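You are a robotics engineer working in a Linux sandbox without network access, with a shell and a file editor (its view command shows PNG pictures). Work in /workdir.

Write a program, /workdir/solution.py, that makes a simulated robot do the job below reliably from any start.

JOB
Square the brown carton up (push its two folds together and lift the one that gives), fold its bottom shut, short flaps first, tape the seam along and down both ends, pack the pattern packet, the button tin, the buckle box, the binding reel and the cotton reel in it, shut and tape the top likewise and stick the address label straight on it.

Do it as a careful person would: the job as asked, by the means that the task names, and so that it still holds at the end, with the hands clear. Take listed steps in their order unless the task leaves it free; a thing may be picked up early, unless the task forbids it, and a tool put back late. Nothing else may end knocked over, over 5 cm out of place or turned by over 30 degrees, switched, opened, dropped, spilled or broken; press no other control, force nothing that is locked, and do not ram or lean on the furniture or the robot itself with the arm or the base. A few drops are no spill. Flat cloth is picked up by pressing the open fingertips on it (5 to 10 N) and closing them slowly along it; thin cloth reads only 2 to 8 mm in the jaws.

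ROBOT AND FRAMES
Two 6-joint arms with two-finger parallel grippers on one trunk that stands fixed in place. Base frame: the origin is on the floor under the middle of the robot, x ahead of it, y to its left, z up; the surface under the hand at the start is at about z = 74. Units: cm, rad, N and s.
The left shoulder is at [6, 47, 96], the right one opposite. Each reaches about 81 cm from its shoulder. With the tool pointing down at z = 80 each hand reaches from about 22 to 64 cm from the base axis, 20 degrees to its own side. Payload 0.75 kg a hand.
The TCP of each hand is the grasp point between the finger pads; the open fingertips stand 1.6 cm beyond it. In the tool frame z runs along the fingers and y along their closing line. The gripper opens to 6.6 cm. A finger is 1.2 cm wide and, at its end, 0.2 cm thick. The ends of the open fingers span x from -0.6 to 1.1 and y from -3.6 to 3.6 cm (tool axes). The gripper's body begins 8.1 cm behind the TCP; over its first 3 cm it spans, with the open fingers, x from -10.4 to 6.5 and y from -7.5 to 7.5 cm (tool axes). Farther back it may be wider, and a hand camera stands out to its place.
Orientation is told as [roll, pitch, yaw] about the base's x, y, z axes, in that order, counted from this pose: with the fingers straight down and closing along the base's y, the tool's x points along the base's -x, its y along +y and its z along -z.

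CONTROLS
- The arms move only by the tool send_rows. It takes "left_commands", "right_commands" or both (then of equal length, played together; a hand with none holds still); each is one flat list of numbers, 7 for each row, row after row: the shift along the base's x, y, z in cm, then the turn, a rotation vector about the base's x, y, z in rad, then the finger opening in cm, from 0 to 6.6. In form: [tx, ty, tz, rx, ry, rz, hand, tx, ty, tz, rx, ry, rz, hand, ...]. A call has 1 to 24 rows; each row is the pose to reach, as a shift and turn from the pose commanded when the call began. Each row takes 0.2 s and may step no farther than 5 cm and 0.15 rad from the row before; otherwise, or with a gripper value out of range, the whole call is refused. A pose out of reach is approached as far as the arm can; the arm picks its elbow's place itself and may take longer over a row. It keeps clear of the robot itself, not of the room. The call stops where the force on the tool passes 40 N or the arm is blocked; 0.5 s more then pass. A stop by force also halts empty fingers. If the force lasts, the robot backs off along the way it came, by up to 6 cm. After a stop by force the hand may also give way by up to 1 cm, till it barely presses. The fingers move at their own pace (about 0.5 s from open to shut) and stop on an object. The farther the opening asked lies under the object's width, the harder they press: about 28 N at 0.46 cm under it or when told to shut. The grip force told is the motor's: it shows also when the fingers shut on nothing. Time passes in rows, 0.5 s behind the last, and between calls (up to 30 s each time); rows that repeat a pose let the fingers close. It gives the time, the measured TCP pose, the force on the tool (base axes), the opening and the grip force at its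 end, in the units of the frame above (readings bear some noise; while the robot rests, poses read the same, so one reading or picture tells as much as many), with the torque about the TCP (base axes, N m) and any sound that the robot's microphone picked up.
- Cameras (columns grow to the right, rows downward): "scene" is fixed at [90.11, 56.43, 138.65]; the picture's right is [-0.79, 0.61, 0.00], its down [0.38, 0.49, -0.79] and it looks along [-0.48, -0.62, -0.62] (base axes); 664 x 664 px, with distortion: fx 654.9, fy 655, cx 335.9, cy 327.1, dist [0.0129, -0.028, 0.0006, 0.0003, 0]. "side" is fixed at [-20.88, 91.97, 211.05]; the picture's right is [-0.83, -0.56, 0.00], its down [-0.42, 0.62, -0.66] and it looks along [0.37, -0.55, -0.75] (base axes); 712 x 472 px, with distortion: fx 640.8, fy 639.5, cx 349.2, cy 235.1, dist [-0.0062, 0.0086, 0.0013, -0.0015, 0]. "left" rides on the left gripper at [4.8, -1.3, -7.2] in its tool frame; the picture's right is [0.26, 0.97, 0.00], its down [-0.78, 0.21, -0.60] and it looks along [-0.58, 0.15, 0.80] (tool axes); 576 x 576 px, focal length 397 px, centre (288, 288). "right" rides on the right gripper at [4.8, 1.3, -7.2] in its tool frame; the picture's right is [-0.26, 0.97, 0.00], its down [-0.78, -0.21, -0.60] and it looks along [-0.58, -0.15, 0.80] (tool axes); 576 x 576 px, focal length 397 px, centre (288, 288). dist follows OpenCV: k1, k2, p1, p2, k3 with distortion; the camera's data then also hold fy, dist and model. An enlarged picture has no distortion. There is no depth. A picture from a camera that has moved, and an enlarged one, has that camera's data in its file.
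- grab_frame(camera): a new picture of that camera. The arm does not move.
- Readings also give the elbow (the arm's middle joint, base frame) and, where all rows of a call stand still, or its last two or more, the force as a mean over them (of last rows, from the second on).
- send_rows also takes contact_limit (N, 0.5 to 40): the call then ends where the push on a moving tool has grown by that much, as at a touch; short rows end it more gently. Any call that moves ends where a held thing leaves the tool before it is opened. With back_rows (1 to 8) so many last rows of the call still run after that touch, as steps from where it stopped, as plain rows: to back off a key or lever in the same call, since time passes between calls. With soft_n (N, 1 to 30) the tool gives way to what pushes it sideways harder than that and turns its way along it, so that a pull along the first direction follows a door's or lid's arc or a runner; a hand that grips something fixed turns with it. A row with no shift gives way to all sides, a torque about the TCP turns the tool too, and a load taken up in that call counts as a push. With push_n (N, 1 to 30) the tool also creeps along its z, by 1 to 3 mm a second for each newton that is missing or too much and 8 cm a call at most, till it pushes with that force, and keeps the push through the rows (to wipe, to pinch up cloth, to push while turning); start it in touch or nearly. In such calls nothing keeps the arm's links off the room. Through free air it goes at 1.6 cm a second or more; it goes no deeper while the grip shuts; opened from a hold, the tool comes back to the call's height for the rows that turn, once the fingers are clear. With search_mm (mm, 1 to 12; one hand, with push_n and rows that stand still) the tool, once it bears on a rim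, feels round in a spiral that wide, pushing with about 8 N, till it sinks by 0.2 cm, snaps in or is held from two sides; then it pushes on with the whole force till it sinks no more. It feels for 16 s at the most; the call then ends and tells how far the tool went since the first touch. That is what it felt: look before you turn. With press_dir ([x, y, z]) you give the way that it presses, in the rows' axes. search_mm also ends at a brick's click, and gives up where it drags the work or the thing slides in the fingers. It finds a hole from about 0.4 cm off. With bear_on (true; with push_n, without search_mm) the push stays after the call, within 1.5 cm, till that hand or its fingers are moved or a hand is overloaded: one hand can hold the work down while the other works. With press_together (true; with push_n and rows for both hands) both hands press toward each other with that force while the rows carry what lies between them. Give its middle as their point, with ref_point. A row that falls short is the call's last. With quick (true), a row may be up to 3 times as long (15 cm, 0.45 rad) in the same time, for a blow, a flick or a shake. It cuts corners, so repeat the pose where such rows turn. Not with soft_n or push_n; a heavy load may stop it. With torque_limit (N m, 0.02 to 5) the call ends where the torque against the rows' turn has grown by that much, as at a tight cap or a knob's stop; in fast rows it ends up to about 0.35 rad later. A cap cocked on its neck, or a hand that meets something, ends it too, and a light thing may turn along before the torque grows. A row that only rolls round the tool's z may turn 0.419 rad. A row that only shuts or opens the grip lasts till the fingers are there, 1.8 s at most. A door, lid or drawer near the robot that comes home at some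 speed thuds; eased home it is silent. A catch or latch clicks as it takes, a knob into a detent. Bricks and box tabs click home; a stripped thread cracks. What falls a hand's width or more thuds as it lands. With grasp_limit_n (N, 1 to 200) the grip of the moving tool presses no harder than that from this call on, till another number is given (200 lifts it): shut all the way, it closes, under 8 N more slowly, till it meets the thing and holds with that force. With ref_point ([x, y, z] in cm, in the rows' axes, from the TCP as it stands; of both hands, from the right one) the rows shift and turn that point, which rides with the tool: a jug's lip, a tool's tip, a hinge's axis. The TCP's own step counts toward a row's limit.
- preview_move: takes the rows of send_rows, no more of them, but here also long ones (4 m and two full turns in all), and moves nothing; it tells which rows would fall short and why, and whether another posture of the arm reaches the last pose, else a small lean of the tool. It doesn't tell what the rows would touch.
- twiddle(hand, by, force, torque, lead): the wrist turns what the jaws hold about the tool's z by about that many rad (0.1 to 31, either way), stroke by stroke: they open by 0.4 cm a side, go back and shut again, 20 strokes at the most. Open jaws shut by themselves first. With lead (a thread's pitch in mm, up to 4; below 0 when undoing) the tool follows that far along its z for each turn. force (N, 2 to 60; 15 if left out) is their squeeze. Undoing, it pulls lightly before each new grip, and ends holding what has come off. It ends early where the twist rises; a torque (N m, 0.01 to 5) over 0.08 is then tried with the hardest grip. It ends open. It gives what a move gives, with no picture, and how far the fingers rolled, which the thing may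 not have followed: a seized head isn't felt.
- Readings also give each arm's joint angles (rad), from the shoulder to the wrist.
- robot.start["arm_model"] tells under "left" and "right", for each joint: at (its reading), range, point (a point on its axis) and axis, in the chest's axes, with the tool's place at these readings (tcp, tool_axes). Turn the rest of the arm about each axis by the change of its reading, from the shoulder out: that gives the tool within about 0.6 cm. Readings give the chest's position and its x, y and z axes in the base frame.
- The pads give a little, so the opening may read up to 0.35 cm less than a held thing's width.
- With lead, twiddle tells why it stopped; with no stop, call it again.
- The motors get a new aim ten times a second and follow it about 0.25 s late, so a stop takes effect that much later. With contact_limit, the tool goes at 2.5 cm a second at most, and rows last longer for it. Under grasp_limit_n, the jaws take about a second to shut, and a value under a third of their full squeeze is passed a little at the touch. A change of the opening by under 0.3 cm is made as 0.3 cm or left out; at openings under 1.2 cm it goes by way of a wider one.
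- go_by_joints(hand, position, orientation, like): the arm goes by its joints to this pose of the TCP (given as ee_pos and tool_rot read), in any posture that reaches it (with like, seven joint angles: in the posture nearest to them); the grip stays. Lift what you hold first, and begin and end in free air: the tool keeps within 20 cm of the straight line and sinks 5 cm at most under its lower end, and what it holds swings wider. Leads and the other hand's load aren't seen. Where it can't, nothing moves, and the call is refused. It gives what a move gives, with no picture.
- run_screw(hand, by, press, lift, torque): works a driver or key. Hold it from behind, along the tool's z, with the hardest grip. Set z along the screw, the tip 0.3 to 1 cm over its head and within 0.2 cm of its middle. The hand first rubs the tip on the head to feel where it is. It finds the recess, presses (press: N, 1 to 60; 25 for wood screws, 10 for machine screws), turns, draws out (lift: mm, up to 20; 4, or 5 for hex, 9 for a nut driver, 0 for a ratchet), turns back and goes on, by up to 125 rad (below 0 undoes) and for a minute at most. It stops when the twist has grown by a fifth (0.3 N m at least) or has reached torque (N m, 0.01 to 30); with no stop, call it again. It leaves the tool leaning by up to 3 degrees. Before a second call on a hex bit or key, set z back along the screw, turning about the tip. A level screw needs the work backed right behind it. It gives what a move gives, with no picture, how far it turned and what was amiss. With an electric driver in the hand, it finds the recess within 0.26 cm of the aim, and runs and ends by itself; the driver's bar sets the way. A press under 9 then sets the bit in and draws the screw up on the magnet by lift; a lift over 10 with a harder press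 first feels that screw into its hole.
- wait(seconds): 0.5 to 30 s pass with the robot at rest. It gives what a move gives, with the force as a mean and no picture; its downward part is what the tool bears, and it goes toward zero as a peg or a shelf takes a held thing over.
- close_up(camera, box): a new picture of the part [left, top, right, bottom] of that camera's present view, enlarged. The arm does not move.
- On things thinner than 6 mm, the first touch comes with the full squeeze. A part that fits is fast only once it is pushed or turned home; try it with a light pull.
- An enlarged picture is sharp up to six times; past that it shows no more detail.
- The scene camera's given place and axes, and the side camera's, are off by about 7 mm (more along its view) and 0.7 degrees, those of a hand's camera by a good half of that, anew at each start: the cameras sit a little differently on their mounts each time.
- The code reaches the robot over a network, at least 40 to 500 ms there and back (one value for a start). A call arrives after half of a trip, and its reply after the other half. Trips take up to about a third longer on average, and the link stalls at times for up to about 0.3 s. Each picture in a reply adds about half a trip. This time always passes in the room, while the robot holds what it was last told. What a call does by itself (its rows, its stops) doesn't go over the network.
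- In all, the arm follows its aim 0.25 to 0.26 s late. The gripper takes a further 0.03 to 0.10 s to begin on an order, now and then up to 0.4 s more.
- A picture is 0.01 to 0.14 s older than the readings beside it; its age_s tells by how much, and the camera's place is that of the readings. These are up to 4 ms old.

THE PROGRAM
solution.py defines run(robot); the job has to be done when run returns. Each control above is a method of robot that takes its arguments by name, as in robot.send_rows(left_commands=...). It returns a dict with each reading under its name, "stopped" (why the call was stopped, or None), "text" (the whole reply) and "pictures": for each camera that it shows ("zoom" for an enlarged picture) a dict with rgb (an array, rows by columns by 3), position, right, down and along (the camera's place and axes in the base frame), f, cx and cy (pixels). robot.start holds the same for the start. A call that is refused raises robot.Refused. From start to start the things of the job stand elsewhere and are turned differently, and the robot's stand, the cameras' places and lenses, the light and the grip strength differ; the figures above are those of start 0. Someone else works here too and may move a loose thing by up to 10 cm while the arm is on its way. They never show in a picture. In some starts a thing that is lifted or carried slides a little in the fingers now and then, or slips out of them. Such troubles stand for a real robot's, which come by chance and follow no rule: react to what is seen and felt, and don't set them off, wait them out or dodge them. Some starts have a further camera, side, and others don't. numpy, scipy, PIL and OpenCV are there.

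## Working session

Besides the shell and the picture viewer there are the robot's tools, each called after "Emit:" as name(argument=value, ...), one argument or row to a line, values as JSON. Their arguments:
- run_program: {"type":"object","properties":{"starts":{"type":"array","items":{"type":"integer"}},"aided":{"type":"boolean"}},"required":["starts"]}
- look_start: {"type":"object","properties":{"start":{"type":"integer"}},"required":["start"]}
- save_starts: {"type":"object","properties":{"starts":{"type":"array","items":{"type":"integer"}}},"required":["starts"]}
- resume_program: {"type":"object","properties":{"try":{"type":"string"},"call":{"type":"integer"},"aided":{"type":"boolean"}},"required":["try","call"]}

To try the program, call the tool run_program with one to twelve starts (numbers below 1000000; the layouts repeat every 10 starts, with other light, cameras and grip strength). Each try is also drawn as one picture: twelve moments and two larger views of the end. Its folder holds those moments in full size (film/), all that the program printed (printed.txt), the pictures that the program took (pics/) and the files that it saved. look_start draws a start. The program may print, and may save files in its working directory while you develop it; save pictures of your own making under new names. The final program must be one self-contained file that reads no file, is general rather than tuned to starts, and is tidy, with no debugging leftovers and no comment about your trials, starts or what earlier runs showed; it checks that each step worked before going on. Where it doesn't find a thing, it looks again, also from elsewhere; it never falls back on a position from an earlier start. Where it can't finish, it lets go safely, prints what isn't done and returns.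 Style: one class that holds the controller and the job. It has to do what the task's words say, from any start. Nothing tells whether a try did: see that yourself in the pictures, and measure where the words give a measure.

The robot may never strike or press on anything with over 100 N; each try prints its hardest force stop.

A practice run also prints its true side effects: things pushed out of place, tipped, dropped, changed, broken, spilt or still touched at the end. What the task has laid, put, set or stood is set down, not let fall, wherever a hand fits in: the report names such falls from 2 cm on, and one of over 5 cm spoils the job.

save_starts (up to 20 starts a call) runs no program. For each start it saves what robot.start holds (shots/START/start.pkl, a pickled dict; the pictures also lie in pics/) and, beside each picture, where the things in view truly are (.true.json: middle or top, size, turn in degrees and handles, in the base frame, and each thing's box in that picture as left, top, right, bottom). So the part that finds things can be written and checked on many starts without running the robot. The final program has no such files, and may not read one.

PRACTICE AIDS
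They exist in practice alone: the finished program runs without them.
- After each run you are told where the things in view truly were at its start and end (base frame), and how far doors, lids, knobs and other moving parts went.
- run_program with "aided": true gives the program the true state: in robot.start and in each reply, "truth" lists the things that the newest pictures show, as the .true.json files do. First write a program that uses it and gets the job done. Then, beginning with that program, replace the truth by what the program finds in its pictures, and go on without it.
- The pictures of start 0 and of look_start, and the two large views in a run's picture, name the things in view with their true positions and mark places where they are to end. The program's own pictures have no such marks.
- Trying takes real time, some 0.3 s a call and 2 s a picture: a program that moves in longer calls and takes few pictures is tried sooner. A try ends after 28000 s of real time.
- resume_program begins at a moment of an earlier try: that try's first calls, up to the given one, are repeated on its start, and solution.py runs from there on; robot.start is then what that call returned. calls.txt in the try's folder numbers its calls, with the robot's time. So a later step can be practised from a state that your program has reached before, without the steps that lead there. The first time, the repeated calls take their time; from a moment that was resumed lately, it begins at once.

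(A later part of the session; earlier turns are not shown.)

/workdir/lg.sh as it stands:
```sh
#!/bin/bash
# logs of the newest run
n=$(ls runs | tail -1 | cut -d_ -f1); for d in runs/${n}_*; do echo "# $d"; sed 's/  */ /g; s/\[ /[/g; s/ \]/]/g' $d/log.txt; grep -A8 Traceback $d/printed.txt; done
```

Emit:
run_program(
  starts=[100,101,102,123,104,105,106,107,108,109],
  aided=true,
)

```text
start 100: the program crashed; ended at 12 s after 8 calls; force stops 0; side effects: none; picture: runs/060_start100/film.png
truly, at the start (base frame, cm): brown carton middle [40.7, -2.8, 74.2], turned -97.0 degrees; pattern packet middle [46.2, 17.1, 75.9], turned -180.0 degrees; brown carton inside top [36.2, -2.3, 81.8], turned -97.0 degrees; button tin middle [51.3, 26.0, 76.1], turned 176.0 degrees; buckle box middle [42.3, 26.6, 76.0], turned 168.0 degrees; binding reel middle [51.9, 34.6, 76.0], turned 176.0 degrees; cotton reel middle [42.9, 35.2, 77.4], turned 176.0 degrees; address label middle [48.9, -53.2, 82.4], turned -94.0 degrees; brown carton back bottom flap middle [30.1, -16.7, 75.1], turned to 0.0 degrees (shut 90.0, open 0.0); brown carton front bottom flap middle [31.8, -1.8, 74.2], turned to 0.0 degrees (shut 90.0, open 0.0); brown carton left bottom flap middle [32.6, 1.6, 74.8], turned to 0.0 degrees (shut 90.0, open 0.0); goods board middle [46.9, 27.9, 74.4], turned 176.0 degrees; brown carton back wall middle [39.0, -17.7, 75.1], turned to 178.0 degrees (shut 90.0, open 0.0); brown carton left wall middle [41.1, 0.6, 74.8], turned to 2.0 degrees (shut 90.0, open 0.0); brown carton back top flap middle [47.8, -18.7, 75.1], turned to 0.0 degrees (shut 90.0, open 0.0); brown carton left top flap middle [49.5, -0.3, 74.8], turned to 0.0 degrees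 (shut 90.0, open 0.0)
truly, at the end (base frame, cm): brown carton middle [40.7, -2.8, 74.2], turned -97.0 degrees; pattern packet middle [46.2, 17.1, 75.9], turned -180.0 degrees; brown carton inside top [36.2, -2.3, 81.8], turned -97.0 degrees; button tin middle [51.3, 26.0, 76.1], turned 176.0 degrees; buckle box middle [42.3, 26.6, 76.0], turned 168.0 degrees; binding reel middle [51.9, 34.6, 76.0], turned 176.0 degrees; cotton reel middle [42.9, 35.2, 77.4], turned 176.0 degrees; address label middle [48.9, -53.2, 82.4], turned -94.0 degrees; brown carton back bottom flap middle [30.1, -16.7, 75.1], turned to 0.0 degrees (shut 90.0, open 0.0); brown carton right bottom flap middle [30.1, -20.3, 74.4], turned to -0.0 degrees (shut 90.0, open 0.0); brown carton front bottom flap middle [31.8, -1.8, 74.2], turned to 0.0 degrees (shut 90.0, open 0.0); brown carton back wall middle [39.0, -17.7, 75.1], turned to 178.0 degrees (shut 90.0, open 0.0); brown carton left bottom flap middle [32.6, 1.6, 74.8], turned to 0.0 degrees (shut 90.0, open 0.0); brown carton right wall middle [38.6, -21.2, 74.4], turned to 2.0 degrees (shut 90.0, open 0.0); brown carton left wall middle [41.1, 0.6, 74.8], turned to 2.0 degrees (shut 90.0, open 0.0); brown carton back top flap middle [47.8, -18.7, 75.1], turned to 0.0 degrees (shut 90.0, open 0.0)
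truly, parts that move: brown carton back bottom flap turns from 90 (shut) to 0 (open) degrees: 0 at the start, 0 to 0 on the way, 0 at the end; brown carton front bottom flap turns from 90 (shut) to 0 (open) degrees: 0 at the start, 0 to 0 on the way, 0 at the end; brown carton left bottom flap turns from 90 (shut) to 0 (open) degrees: 0 at the start, 0 to 0 on the way, 0 at the end; brown carton back wall turns from 90 (shut) to 0 (open) degrees: 178 at the start, 178 to 178 on the way, 178 at the end; brown carton left wall turns from 90 (shut) to 0 (open) degrees: 2 at the start, 2 to 2 on the way, 2 at the end; brown carton back top flap turns from 90 (shut) to 0 (open) degrees: 0 at the start, 0 to 0 on the way, 0 at the end; brown carton left top flap turns from 90 (shut) to 0 (open) degrees: 0 at the start, 0 to 0 on the way, 0 at the end; brown carton front top flap turns from 90 (shut) to 0 (open) degrees: 0 at the start, 0 to 0 on the way, 0 at the end
Traceback (most recent call last):
  File "solution.py", line 1297, in run
    s=fresh(robot); play(s)
                    ~~~~^^^
  File "solution.py", line 1292, in play
    try: step()
         ~~~~^^
  File "solution.py", line 688, in calibrate
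    series[hand].append(self.snap(hand))
                        ~~~~~~~~~^^^^^^
  File "solution.py", line 624, in snap
    return self.seen(camera, self.reply["pictures"][camera])
           ~~~~~~~~~^^^^^^^^^^^^^^^^^^^^^^^^^^^^^^^^^^^^^^^^
  File "solution.py", line 1258, in seen
    v=_seen(s,camera,picture); v.rgb=picture['rgb']; v.call=DEV.n
  File "solution.py", line 612, in seen
    view.joints = self.joints(camera) - self.offset[camera]
                  ~~~~~~~~~~~^^^^^^^^
  File "solution.py", line 447, in joints
    return np.delete(vec(*self.reply[hand + "_joint angles"]), 2) + self.offset[hand]
                          ~~~~~~~~~~^^^^^^^^^^^^^^^^^^^^^^^^
KeyError: 'left_joint angles'

start 101: the program crashed; ended at 17 s after 8 calls; force stops 0; side effects: none; picture: runs/060_start101/film.png
truly, at the start (base frame, cm): brown carton middle [44.7, -0.1, 74.2], turned -100.0 degrees; pattern packet middle [43.7, 30.0, 75.9], turned 135.0 degrees; brown carton inside top [40.3, 0.7, 81.8], turned -100.0 degrees; button tin middle [53.6, 32.7, 76.1], turned 131.0 degrees; buckle box middle [47.7, 39.5, 76.0], turned 123.0 degrees; binding reel middle [60.1, 38.3, 76.0], turned 131.0 degrees; cotton reel middle [54.2, 45.1, 77.4], turned 131.0 degrees; address label middle [51.3, -50.7, 82.4], turned -91.0 degrees; brown carton back bottom flap middle [33.3, -13.3, 75.1], turned to 0.0 degrees (shut 90.0, open 0.0); brown carton back wall middle [42.1, -14.9, 75.1], turned to 178.0 degrees (shut 90.0, open 0.0); brown carton front bottom flap middle [35.9, 1.4, 74.2], turned to 0.0 degrees (shut 90.0, open 0.0); brown carton left bottom flap middle [36.9, 4.8, 74.8], turned to 0.0 degrees (shut 90.0, open 0.0); goods board middle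 [51.9, 37.1, 74.4], turned 131.0 degrees; brown carton left wall middle [45.3, 3.4, 74.8], turned to 2.0 degrees (shut 90.0, open 0.0); brown carton back top flap middle [50.8, -16.4, 75.1], turned to 0.0 degrees (shut 90.0, open 0.0); brown carton front top flap middle [53.4, -1.6, 74.2], turned to 0.0 degrees (shut 90.0, open 0.0)
truly, at the end (base frame, cm): brown carton middle [44.7, -0.1, 74.2], turned -100.0 degrees; pattern packet middle [43.7, 30.0, 75.9], turned 135.0 degrees; brown carton inside top [40.3, 0.7, 81.8], turned -100.0 degrees; button tin middle [53.6, 32.7, 76.1], turned 131.0 degrees; buckle box middle [47.7, 39.5, 76.0], turned 123.0 degrees; binding reel middle [60.1, 38.3, 76.0], turned 131.0 degrees; cotton reel middle [54.2, 45.1, 77.4], turned 131.0 degrees; address label middle [51.3, -50.7, 82.4], turned -91.0 degrees; brown carton back bottom flap middle [33.3, -13.3, 75.1], turned to 0.0 degrees (shut 90.0, open 0.0); brown carton front bottom flap middle [35.9, 1.4, 74.2], turned to 0.0 degrees (shut 90.0, open 0.0); brown carton left bottom flap middle [36.9, 4.8, 74.8], turned to 0.0 degrees (shut 90.0, open 0.0); brown carton back wall middle [42.1, -14.9, 75.1], turned to 178.0 degrees (shut 90.0, open 0.0); brown carton left wall middle [45.3, 3.4, 74.8], turned to 2.0 degrees (shut 90.0, open 0.0); brown carton back top flap middle [50.8, -16.4, 75.1], turned to 0.0 degrees (shut 90.0, open 0.0); brown carton front top flap middle [53.4, -1.6, 74.2], turned to 0.0 degrees (shut 90.0, open 0.0); brown carton left top flap middle [53.6, 1.9, 74.8], turned to 0.0 degrees (shut 90.0, open 0.0)
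truly, parts that move: brown carton back bottom flap turns from 90 (shut) to 0 (open) degrees: 0 at the start, 0 to 0 on the way, 0 at the end; brown carton back wall turns from 90 (shut) to 0 (open) degrees: 178 at the start, 178 to 178 on the way, 178 at the end; brown carton front bottom flap turns from 90 (shut) to 0 (open) degrees: 0 at the start, 0 to 0 on the way, 0 at the end; brown carton left bottom flap turns from 90 (shut) to 0 (open) degrees: 0 at the start, 0 to 0 on the way, 0 at the end; brown carton left wall turns from 90 (shut) to 0 (open) degrees: 2 at the start, 2 to 2 on the way, 2 at the end; brown carton back top flap turns from 90 (shut) to 0 (open) degrees: 0 at the start, 0 to 0 on the way, 0 at the end; brown carton front top flap turns from 90 (shut) to 0 (open) degrees: 0 at the start, 0 to 0 on the way, 0 at the end; brown carton left top flap turns from 90 (shut) to 0 (open) degrees: 0 at the start, 0 to 0 on the way, 0 at the end
Traceback (most recent call last):
  File "solution.py", line 1297, in run
    s=fresh(robot); play(s)
                    ~~~~^^^
  File "solution.py", line 1292, in play
    try: step()
         ~~~~^^
  File "solution.py", line 688, in calibrate
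    series[hand].append(self.snap(hand))
                        ~~~~~~~~~^^^^^^
  File "solution.py", line 624, in snap
    return self.seen(camera, self.reply["pictures"][camera])
           ~~~~~~~~~^^^^^^^^^^^^^^^^^^^^^^^^^^^^^^^^^^^^^^^^
  File "solution.py", line 1258, in seen
    v=_seen(s,camera,picture); v.rgb=picture['rgb']; v.call=DEV.n
  File "solution.py", line 612, in seen
    view.joints = self.joints(camera) - self.offset[camera]
                  ~~~~~~~~~~~^^^^^^^^
  File "solution.py", line 447, in joints
    return np.delete(vec(*self.reply[hand + "_joint angles"]), 2) + self.offset[hand]
                          ~~~~~~~~~~^^^^^^^^^^^^^^^^^^^^^^^^
KeyError: 'left_joint angles'

start 102: the program crashed; ended at 14 s after 8 calls; force stops 0; side effects: none; picture: runs/060_start102/film.png
truly, at the start (base frame, cm): brown carton middle [33.8, 10.2, 74.2], turned -79.0 degrees; pattern packet middle [55.6, 39.4, 75.9], turned -146.0 degrees; brown carton inside top [29.5, 9.4, 81.8], turned -79.0 degrees; button tin middle [54.9, 49.6, 76.1], turned -150.0 degrees; buckle box middle [47.1, 45.0, 76.0], turned -158.0 degrees; binding reel middle [50.5, 57.0, 76.0], turned -150.0 degrees; cotton reel middle [42.7, 52.4, 77.4], turned -150.0 degrees; address label middle [42.4, -40.0, 82.4], turned -95.0 degrees; brown carton back wall middle [36.7, -4.5, 75.1], turned to 178.0 degrees (shut 90.0, open 0.0); brown carton back bottom flap middle [28.0, -6.2, 75.1], turned to 0.0 degrees (shut 90.0, open 0.0); brown carton back top flap middle [45.4, -2.7, 75.1], turned to 0.0 degrees (shut 90.0, open 0.0); brown carton left wall middle [33.1, 13.7, 74.8], turned to 2.0 degrees (shut 90.0, open 0.0); brown carton front bottom flap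 middle [25.1, 8.5, 74.2], turned to 0.0 degrees (shut 90.0, open 0.0); brown carton front top flap middle [42.5, 12.0, 74.2], turned to 0.0 degrees (shut 90.0, open 0.0); brown carton left bottom flap middle [24.8, 12.0, 74.8], turned to 0.0 degrees (shut 90.0, open 0.0); brown carton left top flap middle [41.5, 15.3, 74.8], turned to 0.0 degrees (shut 90.0, open 0.0)
truly, at the end (base frame, cm): brown carton middle [33.8, 10.2, 74.2], turned -79.0 degrees; pattern packet middle [55.6, 39.4, 75.9], turned -146.0 degrees; brown carton inside top [29.5, 9.4, 81.8], turned -79.0 degrees; button tin middle [54.9, 49.6, 76.1], turned -150.0 degrees; buckle box middle [47.1, 45.0, 76.0], turned -158.0 degrees; binding reel middle [50.5, 57.0, 76.0], turned -150.0 degrees; cotton reel middle [42.7, 52.4, 77.4], turned -150.0 degrees; address label middle [42.4, -40.0, 82.4], turned -95.0 degrees; brown carton left wall middle [33.1, 13.7, 74.8], turned to 2.0 degrees (shut 90.0, open 0.0); brown carton left top flap middle [41.5, 15.3, 74.8], turned to 0.0 degrees (shut 90.0, open 0.0); brown carton left bottom flap middle [24.8, 12.0, 74.8], turned to 0.0 degrees (shut 90.0, open 0.0); brown carton front top flap middle [42.5, 12.0, 74.2], turned to 0.0 degrees (shut 90.0, open 0.0); brown carton front bottom flap middle [25.1, 8.5, 74.2], turned to 0.0 degrees (shut 90.0, open 0.0); brown carton back wall middle [36.7, -4.5, 75.1], turned to 178.0 degrees (shut 90.0, open 0.0); brown carton back top flap middle [45.4, -2.7, 75.1], turned to 0.0 degrees (shut 90.0, open 0.0); brown carton back bottom flap middle [28.0, -6.2, 75.1], turned to 0.0 degrees (shut 90.0, open 0.0)
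truly, parts that move: brown carton back wall turns from 90 (shut) to 0 (open) degrees: 178 at the start, 178 to 178 on the way, 178 at the end; brown carton back bottom flap turns from 90 (shut) to 0 (open) degrees: 0 at the start, 0 to 0 on the way, 0 at the end; brown carton back top flap turns from 90 (shut) to 0 (open) degrees: 0 at the start, 0 to 0 on the way, 0 at the end; brown carton left wall turns from 90 (shut) to 0 (open) degrees: 2 at the start, 2 to 2 on the way, 2 at the end; brown carton front bottom flap turns from 90 (shut) to 0 (open) degrees: 0 at the start, 0 to 0 on the way, 0 at the end; brown carton front top flap turns from 90 (shut) to 0 (open) degrees: 0 at the start, 0 to 0 on the way, 0 at the end; brown carton left bottom flap turns from 90 (shut) to 0 (open) degrees: 0 at the start, 0 to 0 on the way, 0 at the end; brown carton left top flap turns from 90 (shut) to 0 (open) degrees: 0 at the start, 0 to 0 on the way, 0 at the end
Traceback (most recent call last):
  File "solution.py", line 1297, in run
    s=fresh(robot); play(s)
                    ~~~~^^^
  File "solution.py", line 1292, in play
    try: step()
         ~~~~^^
  File "solution.py", line 688, in calibrate
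    series[hand].append(self.snap(hand))
                        ~~~~~~~~~^^^^^^
  File "solution.py", line 624, in snap
    return self.seen(camera, self.reply["pictures"][camera])
           ~~~~~~~~~^^^^^^^^^^^^^^^^^^^^^^^^^^^^^^^^^^^^^^^^
  File "solution.py", line 1258, in seen
    v=_seen(s,camera,picture); v.rgb=picture['rgb']; v.call=DEV.n
  File "solution.py", line 612, in seen
    view.joints = self.joints(camera) - self.offset[camera]
                  ~~~~~~~~~~~^^^^^^^^
  File "solution.py", line 447, in joints
    return np.delete(vec(*self.reply[hand + "_joint angles"]), 2) + self.offset[hand]
                          ~~~~~~~~~~^^^^^^^^^^^^^^^^^^^^^^^^
KeyError: 'left_joint angles'

start 123: the program crashed; ended at 12 s after 8 calls; force stops 0; side effects: none; picture: runs/060_start123/film.png
truly, at the start (base frame, cm): brown carton middle [43.0, 3.5, 74.2], turned -90.0 degrees; pattern packet middle [67.8, 29.9, 75.9], turned -129.0 degrees; brown carton inside top [38.5, 3.5, 81.8], turned -90.0 degrees; button tin middle [64.1, 39.5, 76.1], turned -133.0 degrees; buckle box middle [58.0, 32.9, 76.0], turned -141.0 degrees; binding reel middle [57.9, 45.4, 76.0], turned -133.0 degrees; cotton reel middle [51.7, 38.8, 77.4], turned -133.0 degrees; address label middle [47.5, -45.8, 82.4], turned -90.0 degrees; brown carton back bottom flap middle [34.1, -11.5, 75.1], turned to 0.0 degrees (shut 90.0, open 0.0); brown carton front bottom flap middle [34.1, 3.5, 74.2], turned to 0.0 degrees (shut 90.0, open 0.0); brown carton left bottom flap middle [34.5, 7.0, 74.8], turned to 0.0 degrees (shut 90.0, open 0.0); brown carton right bottom flap middle [34.5, -15.0, 74.4], turned to -0.0 degrees (shut 90.0, open 0.0); brown carton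 back wall middle [43.0, -11.5, 75.1], turned to 178.0 degrees (shut 90.0, open 0.0); goods board middle [59.9, 37.3, 74.4], turned -133.0 degrees; brown carton left wall middle [43.0, 7.0, 74.8], turned to 2.0 degrees (shut 90.0, open 0.0); brown carton right wall middle [43.0, -15.0, 74.4], turned to 2.0 degrees (shut 90.0, open 0.0)
truly, at the end (base frame, cm): brown carton middle [43.0, 3.5, 74.2], turned -90.0 degrees; pattern packet middle [67.8, 29.9, 75.9], turned -129.0 degrees; brown carton inside top [38.5, 3.5, 81.8], turned -90.0 degrees; button tin middle [64.1, 39.5, 76.1], turned -133.0 degrees; buckle box middle [58.0, 32.9, 76.0], turned -141.0 degrees; binding reel middle [57.9, 45.4, 76.0], turned -133.0 degrees; cotton reel middle [51.7, 38.8, 77.4], turned -133.0 degrees; address label middle [47.5, -45.8, 82.4], turned -90.0 degrees; brown carton front bottom flap middle [34.1, 3.5, 74.2], turned to 0.0 degrees (shut 90.0, open 0.0); brown carton back bottom flap middle [34.1, -11.5, 75.1], turned to 0.0 degrees (shut 90.0, open 0.0); brown carton left bottom flap middle [34.5, 7.0, 74.8], turned to 0.0 degrees (shut 90.0, open 0.0); brown carton right bottom flap middle [34.5, -15.0, 74.4], turned to -0.0 degrees (shut 90.0, open 0.0); brown carton left wall middle [43.0, 7.0, 74.8], turned to 2.0 degrees (shut 90.0, open 0.0); brown carton back wall middle [43.0, -11.5, 75.1], turned to 178.0 degrees (shut 90.0, open 0.0); brown carton right wall middle [43.0, -15.0, 74.4], turned to 2.0 degrees (shut 90.0, open 0.0); label feeder middle [50.1, -45.8, 78.6], turned -90.0 degrees
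truly, parts that move: brown carton back bottom flap turns from 90 (shut) to 0 (open) degrees: 0 at the start, 0 to 0 on the way, 0 at the end; brown carton front bottom flap turns from 90 (shut) to 0 (open) degrees: 0 at the start, 0 to 0 on the way, 0 at the end; brown carton left bottom flap turns from 90 (shut) to 0 (open) degrees: 0 at the start, 0 to 0 on the way, 0 at the end; brown carton right bottom flap turns from 90 (shut) to 0 (open) degrees: -0 at the start, -0 to -0 on the way, -0 at the end; brown carton back wall turns from 90 (shut) to 0 (open) degrees: 178 at the start, 178 to 178 on the way, 178 at the end; brown carton left wall turns from 90 (shut) to 0 (open) degrees: 2 at the start, 2 to 2 on the way, 2 at the end; brown carton right wall turns from 90 (shut) to 0 (open) degrees: 2 at the start, 2 to 2 on the way, 2 at the end; brown carton left top flap turns from 90 (shut) to 0 (open) degrees: 0 at the start, 0 to 0 on the way, 0 at the end
Traceback (most recent call last):
  File "solution.py", line 1297, in run
    s=fresh(robot); play(s)
                    ~~~~^^^
  File "solution.py", line 1292, in play
    try: step()
         ~~~~^^
  File "solution.py", line 688, in calibrate
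    series[hand].append(self.snap(hand))
                        ~~~~~~~~~^^^^^^
  File "solution.py", line 624, in snap
    return self.seen(camera, self.reply["pictures"][camera])
           ~~~~~~~~~^^^^^^^^^^^^^^^^^^^^^^^^^^^^^^^^^^^^^^^^
  File "solution.py", line 1258, in seen
    v=_seen(s,camera,picture); v.rgb=picture['rgb']; v.call=DEV.n
  File "solution.py", line 612, in seen
    view.joints = self.joints(camera) - self.offset[camera]
                  ~~~~~~~~~~~^^^^^^^^
  File "solution.py", line 447, in joints
    return np.delete(vec(*self.reply[hand + "_joint angles"]), 2) + self.offset[hand]
                          ~~~~~~~~~~^^^^^^^^^^^^^^^^^^^^^^^^
KeyError: 'left_joint angles'

start 104: the program crashed; ended at 16 s after 8 calls; force stops 0; side effects: none; picture: runs/060_start104/film.png
truly, at the start (base frame, cm): brown carton middle [42.8, 3.5, 74.2], turned -68.0 degrees; pattern packet middle [40.3, 42.8, 75.9], turned 75.0 degrees; brown carton inside top [38.7, 1.8, 81.8], turned -68.0 degrees; button tin middle [47.5, 35.6, 76.1], turned 71.0 degrees; buckle box middle [50.5, 44.1, 76.0], turned 63.0 degrees; binding reel middle [55.7, 32.8, 76.0], turned 71.0 degrees; cotton reel middle [58.6, 41.3, 77.4], turned 71.0 degrees; address label middle [48.9, -46.9, 82.4], turned -93.0 degrees; brown carton back bottom flap middle [40.1, -13.7, 75.1], turned to 0.0 degrees (shut 90.0, open 0.0); brown carton front bottom flap middle [34.6, 0.2, 74.2], turned to 0.0 degrees (shut 90.0, open 0.0); brown carton left bottom flap middle [33.6, 3.6, 74.8], turned to 0.0 degrees (shut 90.0, open 0.0); brown carton right bottom flap middle [41.8, -16.8, 74.4], turned to -0.0 degrees (shut 90.0, open 0.0); brown carton back wall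 middle [48.4, -10.4, 75.1], turned to 178.0 degrees (shut 90.0, open 0.0); brown carton left wall middle [41.5, 6.8, 74.8], turned to 2.0 degrees (shut 90.0, open 0.0); brown carton right wall middle [49.7, -13.7, 74.4], turned to 2.0 degrees (shut 90.0, open 0.0); brown carton back top flap middle [56.6, -7.2, 75.1], turned to 0.0 degrees (shut 90.0, open 0.0)
truly, at the end (base frame, cm): brown carton middle [42.8, 3.5, 74.2], turned -68.0 degrees; pattern packet middle [40.3, 42.8, 75.9], turned 75.0 degrees; brown carton inside top [38.7, 1.8, 81.8], turned -68.0 degrees; button tin middle [47.5, 35.6, 76.1], turned 71.0 degrees; buckle box middle [50.5, 44.1, 76.0], turned 63.0 degrees; binding reel middle [55.7, 32.8, 76.0], turned 71.0 degrees; cotton reel middle [58.6, 41.3, 77.4], turned 71.0 degrees; address label middle [48.9, -46.9, 82.4], turned -93.0 degrees; brown carton left bottom flap middle [33.6, 3.6, 74.8], turned to 0.0 degrees (shut 90.0, open 0.0); brown carton front bottom flap middle [34.6, 0.2, 74.2], turned to 0.0 degrees (shut 90.0, open 0.0); brown carton left wall middle [41.5, 6.8, 74.8], turned to 2.0 degrees (shut 90.0, open 0.0); brown carton back bottom flap middle [40.1, -13.7, 75.1], turned to 0.0 degrees (shut 90.0, open 0.0); brown carton right bottom flap middle [41.8, -16.8, 74.4], turned to -0.0 degrees (shut 90.0, open 0.0); brown carton back wall middle [48.4, -10.4, 75.1], turned to 178.0 degrees (shut 90.0, open 0.0); brown carton left top flap middle [49.4, 9.9, 74.8], turned to 0.0 degrees (shut 90.0, open 0.0); brown carton right wall middle [49.7, -13.7, 74.4], turned to 2.0 degrees (shut 90.0, open 0.0)
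truly, parts that move: brown carton back bottom flap turns from 90 (shut) to 0 (open) degrees: 0 at the start, 0 to 0 on the way, 0 at the end; brown carton front bottom flap turns from 90 (shut) to 0 (open) degrees: 0 at the start, 0 to 0 on the way, 0 at the end; brown carton left bottom flap turns from 90 (shut) to 0 (open) degrees: 0 at the start, 0 to 0 on the way, 0 at the end; brown carton right bottom flap turns from 90 (shut) to 0 (open) degrees: -0 at the start, -0 to -0 on the way, -0 at the end; brown carton back wall turns from 90 (shut) to 0 (open) degrees: 178 at the start, 178 to 178 on the way, 178 at the end; brown carton left wall turns from 90 (shut) to 0 (open) degrees: 2 at the start, 2 to 2 on the way, 2 at the end; brown carton right wall turns from 90 (shut) to 0 (open) degrees: 2 at the start, 2 to 2 on the way, 2 at the end; brown carton back top flap turns from 90 (shut) to 0 (open) degrees: 0 at the start, 0 to 0 on the way, 0 at the end
Traceback (most recent call last):
  File "solution.py", line 1297, in run
    s=fresh(robot); play(s)
                    ~~~~^^^
  File "solution.py", line 1292, in play
    try: step()
         ~~~~^^
  File "solution.py", line 688, in calibrate
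    series[hand].append(self.snap(hand))
                        ~~~~~~~~~^^^^^^
  File "solution.py", line 624, in snap
    return self.seen(camera, self.reply["pictures"][camera])
           ~~~~~~~~~^^^^^^^^^^^^^^^^^^^^^^^^^^^^^^^^^^^^^^^^
  File "solution.py", line 1258, in seen
    v=_seen(s,camera,picture); v.rgb=picture['rgb']; v.call=DEV.n
  File "solution.py", line 612, in seen
    view.joints = self.joints(camera) - self.offset[camera]
                  ~~~~~~~~~~~^^^^^^^^
  File "solution.py", line 447, in joints
    return np.delete(vec(*self.reply[hand + "_joint angles"]), 2) + self.offset[hand]
                          ~~~~~~~~~~^^^^^^^^^^^^^^^^^^^^^^^^
KeyError: 'left_joint angles'

start 105: the program crashed; ended at 12 s after 7 calls; force stops 0; side effects: none; picture: runs/060_start105/film.png
truly, at the start (base frame, cm): brown carton middle [37.2, 15.5, 74.2], turned -90.0 degrees; pattern packet middle [43.7, 44.4, 75.9], turned 98.0 degrees; brown carton inside top [32.7, 15.5, 81.8], turned -90.0 degrees; button tin middle [53.2, 40.4, 76.1], turned 94.0 degrees; buckle box middle [52.6, 49.4, 76.0], turned 86.0 degrees; binding reel middle [61.7, 41.0, 76.0], turned 94.0 degrees; cotton reel middle [61.2, 50.0, 77.4], turned 94.0 degrees; address label middle [51.3, -39.7, 82.4], turned -91.0 degrees; brown carton back bottom flap middle [28.2, 0.5, 75.1], turned to 0.0 degrees (shut 90.0, open 0.0); brown carton back wall middle [37.1, 0.5, 75.1], turned to 178.0 degrees (shut 90.0, open 0.0); brown carton front bottom flap middle [28.3, 15.5, 74.2], turned to 0.0 degrees (shut 90.0, open 0.0); brown carton left bottom flap middle [28.7, 19.0, 74.8], turned to 0.0 degrees (shut 90.0, open 0.0); brown carton left wall middle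 [37.2, 19.0, 74.8], turned to 2.0 degrees (shut 90.0, open 0.0); brown carton back top flap middle [46.0, 0.4, 75.1], turned to 0.0 degrees (shut 90.0, open 0.0); brown carton front top flap middle [46.1, 15.4, 74.2], turned to 0.0 degrees (shut 90.0, open 0.0); brown carton left top flap middle [45.7, 18.9, 74.8], turned to 0.0 degrees (shut 90.0, open 0.0)
truly, at the end (base frame, cm): brown carton middle [37.2, 15.5, 74.2], turned -90.0 degrees; pattern packet middle [43.7, 44.4, 75.9], turned 98.0 degrees; brown carton inside top [32.7, 15.5, 81.8], turned -90.0 degrees; button tin middle [53.2, 40.4, 76.1], turned 94.0 degrees; buckle box middle [52.6, 49.4, 76.0], turned 86.0 degrees; binding reel middle [61.7, 41.0, 76.0], turned 94.0 degrees; cotton reel middle [61.2, 50.0, 77.4], turned 94.0 degrees; address label middle [51.3, -39.7, 82.4], turned -91.0 degrees; brown carton left top flap middle [45.7, 18.9, 74.8], turned to 0.0 degrees (shut 90.0, open 0.0); brown carton front top flap middle [46.1, 15.4, 74.2], turned to 0.0 degrees (shut 90.0, open 0.0); brown carton left wall middle [37.2, 19.0, 74.8], turned to 2.0 degrees (shut 90.0, open 0.0); carton leaflet middle [67.9, 9.2, 87.3], turned -85.0 degrees; brown carton back top flap middle [46.0, 0.4, 75.1], turned to 0.0 degrees (shut 90.0, open 0.0); brown carton left bottom flap middle [28.7, 19.0, 74.8], turned to 0.0 degrees (shut 90.0, open 0.0); brown carton back wall middle [37.1, 0.5, 75.1], turned to 178.0 degrees (shut 90.0, open 0.0); brown carton front bottom flap middle [28.3, 15.5, 74.2], turned to 0.0 degrees (shut 90.0, open 0.0)
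truly, parts that move: brown carton back bottom flap turns from 90 (shut) to 0 (open) degrees: 0 at the start, 0 to 0 on the way, 0 at the end; brown carton back wall turns from 90 (shut) to 0 (open) degrees: 178 at the start, 178 to 178 on the way, 178 at the end; brown carton front bottom flap turns from 90 (shut) to 0 (open) degrees: 0 at the start, 0 to 0 on the way, 0 at the end; brown carton left bottom flap turns from 90 (shut) to 0 (open) degrees: 0 at the start, 0 to 0 on the way, 0 at the end; brown carton left wall turns from 90 (shut) to 0 (open) degrees: 2 at the start, 2 to 2 on the way, 2 at the end; brown carton back top flap turns from 90 (shut) to 0 (open) degrees: 0 at the start, 0 to 0 on the way, 0 at the end; brown carton front top flap turns from 90 (shut) to 0 (open) degrees: 0 at the start, 0 to 0 on the way, 0 at the end; brown carton left top flap turns from 90 (shut) to 0 (open) degrees: 0 at the start, 0 to 0 on the way, 0 at the end
Traceback (most recent call last):
  File "solution.py", line 1297, in run
    s=fresh(robot); play(s)
                    ~~~~^^^
  File "solution.py", line 1292, in play
    try: step()
         ~~~~^^
  File "solution.py", line 688, in calibrate
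    series[hand].append(self.snap(hand))
                        ~~~~~~~~~^^^^^^
  File "solution.py", line 624, in snap
    return self.seen(camera, self.reply["pictures"][camera])
           ~~~~~~~~~^^^^^^^^^^^^^^^^^^^^^^^^^^^^^^^^^^^^^^^^
  File "solution.py", line 1258, in seen
    v=_seen(s,camera,picture); v.rgb=picture['rgb']; v.call=DEV.n
  File "solution.py", line 612, in seen
    view.joints = self.joints(camera) - self.offset[camera]
                  ~~~~~~~~~~~^^^^^^^^
  File "solution.py", line 447, in joints
    return np.delete(vec(*self.reply[hand + "_joint angles"]), 2) + self.offset[hand]
                          ~~~~~~~~~~^^^^^^^^^^^^^^^^^^^^^^^^
KeyError: 'left_joint angles'

start 106: the program crashed; ended at 13 s after 8 calls; force stops 0; side effects: none; picture: runs/060_start106/film.png
truly, at the start (base frame, cm): brown carton middle [45.3, 10.4, 74.2], turned -87.0 degrees; pattern packet middle [59.3, 35.2, 75.9], turned -84.0 degrees; brown carton inside top [40.8, 10.1, 81.8], turned -87.0 degrees; button tin middle [50.0, 39.4, 76.1], turned -88.0 degrees; buckle box middle [50.3, 30.4, 76.0], turned -96.0 degrees; binding reel middle [41.4, 39.1, 76.0], turned -88.0 degrees; cotton reel middle [41.7, 30.1, 77.4], turned -88.0 degrees; address label middle [54.8, -41.4, 82.4], turned -86.0 degrees; brown carton back bottom flap middle [37.2, -5.1, 75.1], turned to 0.0 degrees (shut 90.0, open 0.0); brown carton back wall middle [46.1, -4.6, 75.1], turned to 178.0 degrees (shut 90.0, open 0.0); brown carton front bottom flap middle [36.4, 9.9, 74.2], turned to 0.0 degrees (shut 90.0, open 0.0); brown carton left bottom flap middle [36.6, 13.4, 74.8], turned to 0.0 degrees (shut 90.0, open 0.0); brown carton left wall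 middle [45.1, 13.9, 74.8], turned to 2.0 degrees (shut 90.0, open 0.0); goods board middle [48.5, 34.8, 74.4], turned -88.0 degrees; brown carton back top flap middle [55.0, -4.1, 75.1], turned to 0.0 degrees (shut 90.0, open 0.0); brown carton front top flap middle [54.2, 10.9, 74.2], turned to 0.0 degrees (shut 90.0, open 0.0)
truly, at the end (base frame, cm): brown carton middle [45.3, 10.4, 74.2], turned -87.0 degrees; pattern packet middle [59.3, 35.2, 75.9], turned -84.0 degrees; brown carton inside top [40.8, 10.1, 81.8], turned -87.0 degrees; button tin middle [50.0, 39.4, 76.1], turned -88.0 degrees; buckle box middle [50.3, 30.4, 76.0], turned -96.0 degrees; binding reel middle [41.4, 39.1, 76.0], turned -88.0 degrees; cotton reel middle [41.7, 30.1, 77.4], turned -88.0 degrees; address label middle [54.8, -41.4, 82.4], turned -86.0 degrees; brown carton front top flap middle [54.2, 10.9, 74.2], turned to 0.0 degrees (shut 90.0, open 0.0); brown carton left top flap middle [53.6, 14.3, 74.8], turned to 0.0 degrees (shut 90.0, open 0.0); brown carton left wall middle [45.1, 13.9, 74.8], turned to 2.0 degrees (shut 90.0, open 0.0); brown carton back top flap middle [55.0, -4.1, 75.1], turned to 0.0 degrees (shut 90.0, open 0.0); brown carton back wall middle [46.1, -4.6, 75.1], turned to 178.0 degrees (shut 90.0, open 0.0); brown carton left bottom flap middle [36.6, 13.4, 74.8], turned to 0.0 degrees (shut 90.0, open 0.0); brown carton front bottom flap middle [36.4, 9.9, 74.2], turned to 0.0 degrees (shut 90.0, open 0.0); brown carton back bottom flap middle [37.2, -5.1, 75.1], turned to 0.0 degrees (shut 90.0, open 0.0)
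truly, parts that move: brown carton back bottom flap turns from 90 (shut) to 0 (open) degrees: 0 at the start, 0 to 0 on the way, 0 at the end; brown carton back wall turns from 90 (shut) to 0 (open) degrees: 178 at the start, 178 to 178 on the way, 178 at the end; brown carton front bottom flap turns from 90 (shut) to 0 (open) degrees: 0 at the start, 0 to 0 on the way, 0 at the end; brown carton left bottom flap turns from 90 (shut) to 0 (open) degrees: 0 at the start, 0 to 0 on the way, 0 at the end; brown carton left wall turns from 90 (shut) to 0 (open) degrees: 2 at the start, 2 to 2 on the way, 2 at the end; brown carton back top flap turns from 90 (shut) to 0 (open) degrees: 0 at the start, 0 to 0 on the way, 0 at the end; brown carton front top flap turns from 90 (shut) to 0 (open) degrees: 0 at the start, 0 to 0 on the way, 0 at the end; brown carton left top flap turns from 90 (shut) to 0 (open) degrees: 0 at the start, 0 to 0 on the way, 0 at the end
Traceback (most recent call last):
  File "solution.py", line 1297, in run
    s=fresh(robot); play(s)
                    ~~~~^^^
  File "solution.py", line 1292, in play
    try: step()
         ~~~~^^
  File "solution.py", line 688, in calibrate
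    series[hand].append(self.snap(hand))
                        ~~~~~~~~~^^^^^^
  File "solution.py", line 624, in snap
    return self.seen(camera, self.reply["pictures"][camera])
           ~~~~~~~~~^^^^^^^^^^^^^^^^^^^^^^^^^^^^^^^^^^^^^^^^
  File "solution.py", line 1258, in seen
    v=_seen(s,camera,picture); v.rgb=picture['rgb']; v.call=DEV.n
  File "solution.py", line 612, in seen
    view.joints = self.joints(camera) - self.offset[camera]
                  ~~~~~~~~~~~^^^^^^^^
  File "solution.py", line 447, in joints
    return np.delete(vec(*self.reply[hand + "_joint angles"]), 2) + self.offset[hand]
                          ~~~~~~~~~~^^^^^^^^^^^^^^^^^^^^^^^^
KeyError: 'left_joint angles'

start 107: the program crashed; ended at 14 s after 8 calls; force stops 0; side effects: none; picture: runs/060_start107/film.png
truly, at the start (base frame, cm): brown carton middle [39.0, 0.1, 74.2], turned -99.0 degrees; pattern packet middle [54.8, 49.2, 75.9], turned -7.0 degrees; brown carton inside top [34.6, 0.8, 81.8], turned -99.0 degrees; button tin middle [48.7, 41.0, 76.1], turned -11.0 degrees; buckle box middle [57.6, 39.4, 76.0], turned -19.0 degrees; binding reel middle [47.2, 32.6, 76.0], turned -11.0 degrees; cotton reel middle [56.0, 30.9, 77.4], turned -11.0 degrees; address label middle [46.8, -48.1, 82.4], turned -90.0 degrees; brown carton front bottom flap middle [30.2, 1.5, 74.2], turned to 0.0 degrees (shut 90.0, open 0.0); brown carton left bottom flap middle [31.1, 4.9, 74.8], turned to 0.0 degrees (shut 90.0, open 0.0); brown carton back bottom flap middle [27.9, -13.3, 75.1], turned to 0.0 degrees (shut 90.0, open 0.0); brown carton left wall middle [39.5, 3.6, 74.8], turned to 2.0 degrees (shut 90.0, open 0.0); brown carton back wall middle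 [36.7, -14.7, 75.1], turned to 178.0 degrees (shut 90.0, open 0.0); goods board middle [52.9, 38.6, 74.4], turned -11.0 degrees; brown carton left top flap middle [47.9, 2.3, 74.8], turned to 0.0 degrees (shut 90.0, open 0.0); brown carton front top flap middle [47.7, -1.2, 74.2], turned to 0.0 degrees (shut 90.0, open 0.0)
truly, at the end (base frame, cm): brown carton middle [39.0, 0.1, 74.2], turned -99.0 degrees; pattern packet middle [54.8, 49.2, 75.9], turned -7.0 degrees; brown carton inside top [34.6, 0.8, 81.8], turned -99.0 degrees; button tin middle [48.7, 41.0, 76.1], turned -11.0 degrees; buckle box middle [57.6, 39.4, 76.0], turned -19.0 degrees; binding reel middle [47.2, 32.6, 76.0], turned -11.0 degrees; cotton reel middle [56.0, 30.9, 77.4], turned -11.0 degrees; address label middle [46.8, -48.1, 82.4], turned -90.0 degrees; brown carton front bottom flap middle [30.2, 1.5, 74.2], turned to 0.0 degrees (shut 90.0, open 0.0); brown carton back bottom flap middle [27.9, -13.3, 75.1], turned to 0.0 degrees (shut 90.0, open 0.0); brown carton left bottom flap middle [31.1, 4.9, 74.8], turned to 0.0 degrees (shut 90.0, open 0.0); brown carton back wall middle [36.7, -14.7, 75.1], turned to 178.0 degrees (shut 90.0, open 0.0); brown carton left wall middle [39.5, 3.6, 74.8], turned to 2.0 degrees (shut 90.0, open 0.0); brown carton right wall middle [36.1, -18.2, 74.4], turned to 2.0 degrees (shut 90.0, open 0.0); brown carton front top flap middle [47.7, -1.2, 74.2], turned to 0.0 degrees (shut 90.0, open 0.0); brown carton left top flap middle [47.9, 2.3, 74.8], turned to 0.0 degrees (shut 90.0, open 0.0)
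truly, parts that move: brown carton front bottom flap turns from 90 (shut) to 0 (open) degrees: 0 at the start, 0 to 0 on the way, 0 at the end; brown carton left bottom flap turns from 90 (shut) to 0 (open) degrees: 0 at the start, 0 to 0 on the way, 0 at the end; brown carton back bottom flap turns from 90 (shut) to 0 (open) degrees: 0 at the start, 0 to 0 on the way, 0 at the end; brown carton left wall turns from 90 (shut) to 0 (open) degrees: 2 at the start, 2 to 2 on the way, 2 at the end; brown carton back wall turns from 90 (shut) to 0 (open) degrees: 178 at the start, 178 to 178 on the way, 178 at the end; brown carton left top flap turns from 90 (shut) to 0 (open) degrees: 0 at the start, 0 to 0 on the way, 0 at the end; brown carton front top flap turns from 90 (shut) to 0 (open) degrees: 0 at the start, 0 to 0 on the way, 0 at the end; brown carton back top flap turns from 90 (shut) to 0 (open) degrees: 0 at the start, 0 to 0 on the way, 0 at the end
Traceback (most recent call last):
  File "solution.py", line 1297, in run
    s=fresh(robot); play(s)
                    ~~~~^^^
  File "solution.py", line 1292, in play
    try: step()
         ~~~~^^
  File "solution.py", line 688, in calibrate
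    series[hand].append(self.snap(hand))
                        ~~~~~~~~~^^^^^^
  File "solution.py", line 624, in snap
    return self.seen(camera, self.reply["pictures"][camera])
           ~~~~~~~~~^^^^^^^^^^^^^^^^^^^^^^^^^^^^^^^^^^^^^^^^
  File "solution.py", line 1258, in seen
    v=_seen(s,camera,picture); v.rgb=picture['rgb']; v.call=DEV.n
  File "solution.py", line 612, in seen
    view.joints = self.joints(camera) - self.offset[camera]
                  ~~~~~~~~~~~^^^^^^^^
  File "solution.py", line 447, in joints
    return np.delete(vec(*self.reply[hand + "_joint angles"]), 2) + self.offset[hand]
                          ~~~~~~~~~~^^^^^^^^^^^^^^^^^^^^^^^^
KeyError: 'left_joint angles'

start 108: the program crashed; ended at 15 s after 8 calls; force stops 0; side effects: none; picture: runs/060_start108/film.png
truly, at the start (base frame, cm): brown carton middle [38.6, 11.7, 74.2], turned -83.0 degrees; pattern packet middle [55.4, 38.2, 75.9], turned -105.0 degrees; brown carton inside top [34.1, 11.1, 81.8], turned -83.0 degrees; button tin middle [48.2, 45.4, 76.1], turned -109.0 degrees; buckle box middle [45.3, 36.9, 76.0], turned -117.0 degrees; binding reel middle [40.0, 48.2, 76.0], turned -109.0 degrees; cotton reel middle [37.1, 39.7, 77.4], turned -109.0 degrees; address label middle [47.0, -39.5, 82.4], turned -89.0 degrees; brown carton back bottom flap middle [31.6, -4.3, 75.1], turned to 0.0 degrees (shut 90.0, open 0.0); brown carton back wall middle [40.4, -3.2, 75.1], turned to 178.0 degrees (shut 90.0, open 0.0); goods board middle [45.2, 41.7, 74.4], turned -109.0 degrees; brown carton front bottom flap middle [29.7, 10.6, 74.2], turned to 0.0 degrees (shut 90.0, open 0.0); brown carton back top flap middle [49.2, -2.1, 75.1], turned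 to 0.0 degrees (shut 90.0, open 0.0); brown carton left bottom flap middle [29.7, 14.1, 74.8], turned to 0.0 degrees (shut 90.0, open 0.0); brown carton left wall middle [38.1, 15.1, 74.8], turned to 2.0 degrees (shut 90.0, open 0.0); brown carton front top flap middle [47.4, 12.7, 74.2], turned to 0.0 degrees (shut 90.0, open 0.0)
truly, at the end (base frame, cm): brown carton middle [38.6, 11.7, 74.2], turned -83.0 degrees; pattern packet middle [55.4, 38.2, 75.9], turned -105.0 degrees; brown carton inside top [34.1, 11.1, 81.8], turned -83.0 degrees; button tin middle [48.2, 45.4, 76.1], turned -109.0 degrees; buckle box middle [45.3, 36.9, 76.0], turned -117.0 degrees; binding reel middle [40.0, 48.2, 76.0], turned -109.0 degrees; cotton reel middle [37.1, 39.7, 77.4], turned -109.0 degrees; address label middle [47.0, -39.5, 82.4], turned -89.0 degrees; brown carton back bottom flap middle [31.6, -4.3, 75.1], turned to 0.0 degrees (shut 90.0, open 0.0); brown carton front bottom flap middle [29.7, 10.6, 74.2], turned to 0.0 degrees (shut 90.0, open 0.0); brown carton back wall middle [40.4, -3.2, 75.1], turned to 178.0 degrees (shut 90.0, open 0.0); brown carton left bottom flap middle [29.7, 14.1, 74.8], turned to 0.0 degrees (shut 90.0, open 0.0); brown carton left wall middle [38.1, 15.1, 74.8], turned to 2.0 degrees (shut 90.0, open 0.0); brown carton back top flap middle [49.2, -2.1, 75.1], turned to 0.0 degrees (shut 90.0, open 0.0); brown carton front top flap middle [47.4, 12.7, 74.2], turned to 0.0 degrees (shut 90.0, open 0.0); brown carton left top flap middle [46.6, 16.2, 74.8], turned to 0.0 degrees (shut 90.0, open 0.0)
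truly, parts that move: brown carton back bottom flap turns from 90 (shut) to 0 (open) degrees: 0 at the start, 0 to 0 on the way, 0 at the end; brown carton back wall turns from 90 (shut) to 0 (open) degrees: 178 at the start, 178 to 178 on the way, 178 at the end; brown carton front bottom flap turns from 90 (shut) to 0 (open) degrees: 0 at the start, 0 to 0 on the way, 0 at the end; brown carton back top flap turns from 90 (shut) to 0 (open) degrees: 0 at the start, 0 to 0 on the way, 0 at the end; brown carton left bottom flap turns from 90 (shut) to 0 (open) degrees: 0 at the start, 0 to 0 on the way, 0 at the end; brown carton left wall turns from 90 (shut) to 0 (open) degrees: 2 at the start, 2 to 2 on the way, 2 at the end; brown carton front top flap turns from 90 (shut) to 0 (open) degrees: 0 at the start, 0 to 0 on the way, 0 at the end; brown carton left top flap turns from 90 (shut) to 0 (open) degrees: 0 at the start, 0 to 0 on the way, 0 at the end
Traceback (most recent call last):
  File "solution.py", line 1297, in run
    s=fresh(robot); play(s)
                    ~~~~^^^
  File "solution.py", line 1292, in play
    try: step()
         ~~~~^^
  File "solution.py", line 688, in calibrate
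    series[hand].append(self.snap(hand))
                        ~~~~~~~~~^^^^^^
  File "solution.py", line 624, in snap
    return self.seen(camera, self.reply["pictures"][camera])
           ~~~~~~~~~^^^^^^^^^^^^^^^^^^^^^^^^^^^^^^^^^^^^^^^^
  File "solution.py", line 1258, in seen
    v=_seen(s,camera,picture); v.rgb=picture['rgb']; v.call=DEV.n
  File "solution.py", line 612, in seen
    view.joints = self.joints(camera) - self.offset[camera]
                  ~~~~~~~~~~~^^^^^^^^
  File "solution.py", line 447, in joints
    return np.delete(vec(*self.reply[hand + "_joint angles"]), 2) + self.offset[hand]
                          ~~~~~~~~~~^^^^^^^^^^^^^^^^^^^^^^^^
KeyError: 'left_joint angles'

start 109: the program crashed; ended at 15 s after 8 calls; force stops 0; side effects: none; picture: runs/060_start109/film.png
truly, at the start (base frame, cm): brown carton middle [39.8, -5.5, 74.2], turned -107.0 degrees; pattern packet middle [45.8, 26.0, 75.9], turned 138.0 degrees; brown carton inside top [35.5, -4.3, 81.8], turned -107.0 degrees; button tin middle [55.5, 29.1, 76.1], turned 134.0 degrees; buckle box middle [49.3, 35.6, 76.0], turned 126.0 degrees; binding reel middle [61.7, 35.1, 76.0], turned 134.0 degrees; cotton reel middle [55.5, 41.6, 77.4], turned 134.0 degrees; address label middle [46.0, -55.2, 82.4], turned -91.0 degrees; brown carton back wall middle [35.5, -19.9, 75.1], turned to 178.0 degrees (shut 90.0, open 0.0); brown carton back bottom flap middle [27.0, -17.3, 75.1], turned to 0.0 degrees (shut 90.0, open 0.0); brown carton front bottom flap middle [31.3, -3.0, 74.2], turned to 0.0 degrees (shut 90.0, open 0.0); brown carton left bottom flap middle [32.7, 0.3, 74.8], turned to 0.0 degrees (shut 90.0, open 0.0); brown carton left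 wall middle [40.8, -2.2, 74.8], turned to 2.0 degrees (shut 90.0, open 0.0); brown carton back top flap middle [44.0, -22.4, 75.1], turned to 0.0 degrees (shut 90.0, open 0.0); brown carton front top flap middle [48.3, -8.1, 74.2], turned to 0.0 degrees (shut 90.0, open 0.0); brown carton left top flap middle [48.9, -4.6, 74.8], turned to 0.0 degrees (shut 90.0, open 0.0)
truly, at the end (base frame, cm): brown carton middle [39.8, -5.5, 74.2], turned -107.0 degrees; pattern packet middle [45.8, 26.0, 75.9], turned 138.0 degrees; brown carton inside top [35.5, -4.3, 81.8], turned -107.0 degrees; button tin middle [55.5, 29.1, 76.1], turned 134.0 degrees; buckle box middle [49.3, 35.6, 76.0], turned 126.0 degrees; binding reel middle [61.7, 35.1, 76.0], turned 134.0 degrees; cotton reel middle [55.5, 41.6, 77.4], turned 134.0 degrees; address label middle [46.0, -55.2, 82.4], turned -91.0 degrees; brown carton back bottom flap middle [27.0, -17.3, 75.1], turned to 0.0 degrees (shut 90.0, open 0.0); brown carton front bottom flap middle [31.3, -3.0, 74.2], turned to 0.0 degrees (shut 90.0, open 0.0); brown carton back wall middle [35.5, -19.9, 75.1], turned to 178.0 degrees (shut 90.0, open 0.0); brown carton left bottom flap middle [32.7, 0.3, 74.8], turned to 0.0 degrees (shut 90.0, open 0.0); brown carton right wall middle [34.5, -23.3, 74.4], turned to 2.0 degrees (shut 90.0, open 0.0); brown carton left wall middle [40.8, -2.2, 74.8], turned to 2.0 degrees (shut 90.0, open 0.0); brown carton back top flap middle [44.0, -22.4, 75.1], turned to 0.0 degrees (shut 90.0, open 0.0); brown carton right top flap middle [42.6, -25.7, 74.4], turned to -0.0 degrees (shut 90.0, open 0.0)
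truly, parts that move: brown carton back wall turns from 90 (shut) to 0 (open) degrees: 178 at the start, 178 to 178 on the way, 178 at the end; brown carton back bottom flap turns from 90 (shut) to 0 (open) degrees: 0 at the start, 0 to 0 on the way, 0 at the end; brown carton front bottom flap turns from 90 (shut) to 0 (open) degrees: 0 at the start, 0 to 0 on the way, 0 at the end; brown carton left bottom flap turns from 90 (shut) to 0 (open) degrees: 0 at the start, 0 to 0 on the way, 0 at the end; brown carton left wall turns from 90 (shut) to 0 (open) degrees: 2 at the start, 2 to 2 on the way, 2 at the end; brown carton back top flap turns from 90 (shut) to 0 (open) degrees: 0 at the start, 0 to 0 on the way, 0 at the end; brown carton front top flap turns from 90 (shut) to 0 (open) degrees: 0 at the start, 0 to 0 on the way, 0 at the end; brown carton left top flap turns from 90 (shut) to 0 (open) degrees: 0 at the start, 0 to 0 on the way, 0 at the end
Traceback (most recent call last):
  File "solution.py", line 1297, in run
    s=fresh(robot); play(s)
                    ~~~~^^^
  File "solution.py", line 1292, in play
    try: step()
         ~~~~^^
  File "solution.py", line 688, in calibrate
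    series[hand].append(self.snap(hand))
                        ~~~~~~~~~^^^^^^
  File "solution.py", line 624, in snap
    return self.seen(camera, self.reply["pictures"][camera])
           ~~~~~~~~~^^^^^^^^^^^^^^^^^^^^^^^^^^^^^^^^^^^^^^^^
  File "solution.py", line 1258, in seen
    v=_seen(s,camera,picture); v.rgb=picture['rgb']; v.call=DEV.n
  File "solution.py", line 612, in seen
    view.joints = self.joints(camera) - self.offset[camera]
                  ~~~~~~~~~~~^^^^^^^^
  File "solution.py", line 447, in joints
    return np.delete(vec(*self.reply[hand + "_joint angles"]), 2) + self.offset[hand]
                          ~~~~~~~~~~^^^^^^^^^^^^^^^^^^^^^^^^
KeyError: 'left_joint angles'
```

```bash
cd /workdir; ./lg.sh | cut -c1-210 | head -70
```

```text
# runs/060_start100
== #0 find the carton t0 real0
Traceback (most recent call last):
  File "solution.py", line 1297, in run
    s=fresh(robot); play(s)
                    ~~~~^^^
  File "solution.py", line 1292, in play
# runs/060_start101
== #0 find the carton t0 real0
Traceback (most recent call last):
  File "solution.py", line 1297, in run
    s=fresh(robot); play(s)
                    ~~~~^^^
  File "solution.py", line 1292, in play
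# runs/060_start102
== #0 find the carton t0 real0
Traceback (most recent call last):
  File "solution.py", line 1297, in run
    s=fresh(robot); play(s)
                    ~~~~^^^
  File "solution.py", line 1292, in play
# runs/060_start104
== #0 find the carton t0 real0
Traceback (most recent call last):
  File "solution.py", line 1297, in run
    s=fresh(robot); play(s)
                    ~~~~^^^
  File "solution.py", line 1292, in play
# runs/060_start105
== #0 find the carton t0 real0
Traceback (most recent call last):
  File "solution.py", line 1297, in run
    s=fresh(robot); play(s)
                    ~~~~^^^
  File "solution.py", line 1292, in play
# runs/060_start106
== #0 find the carton t0 real0
Traceback (most recent call last):
  File "solution.py", line 1297, in run
    s=fresh(robot); play(s)
                    ~~~~^^^
  File "solution.py", line 1292, in play
# runs/060_start107
== #0 find the carton t0 real0
Traceback (most recent call last):
```

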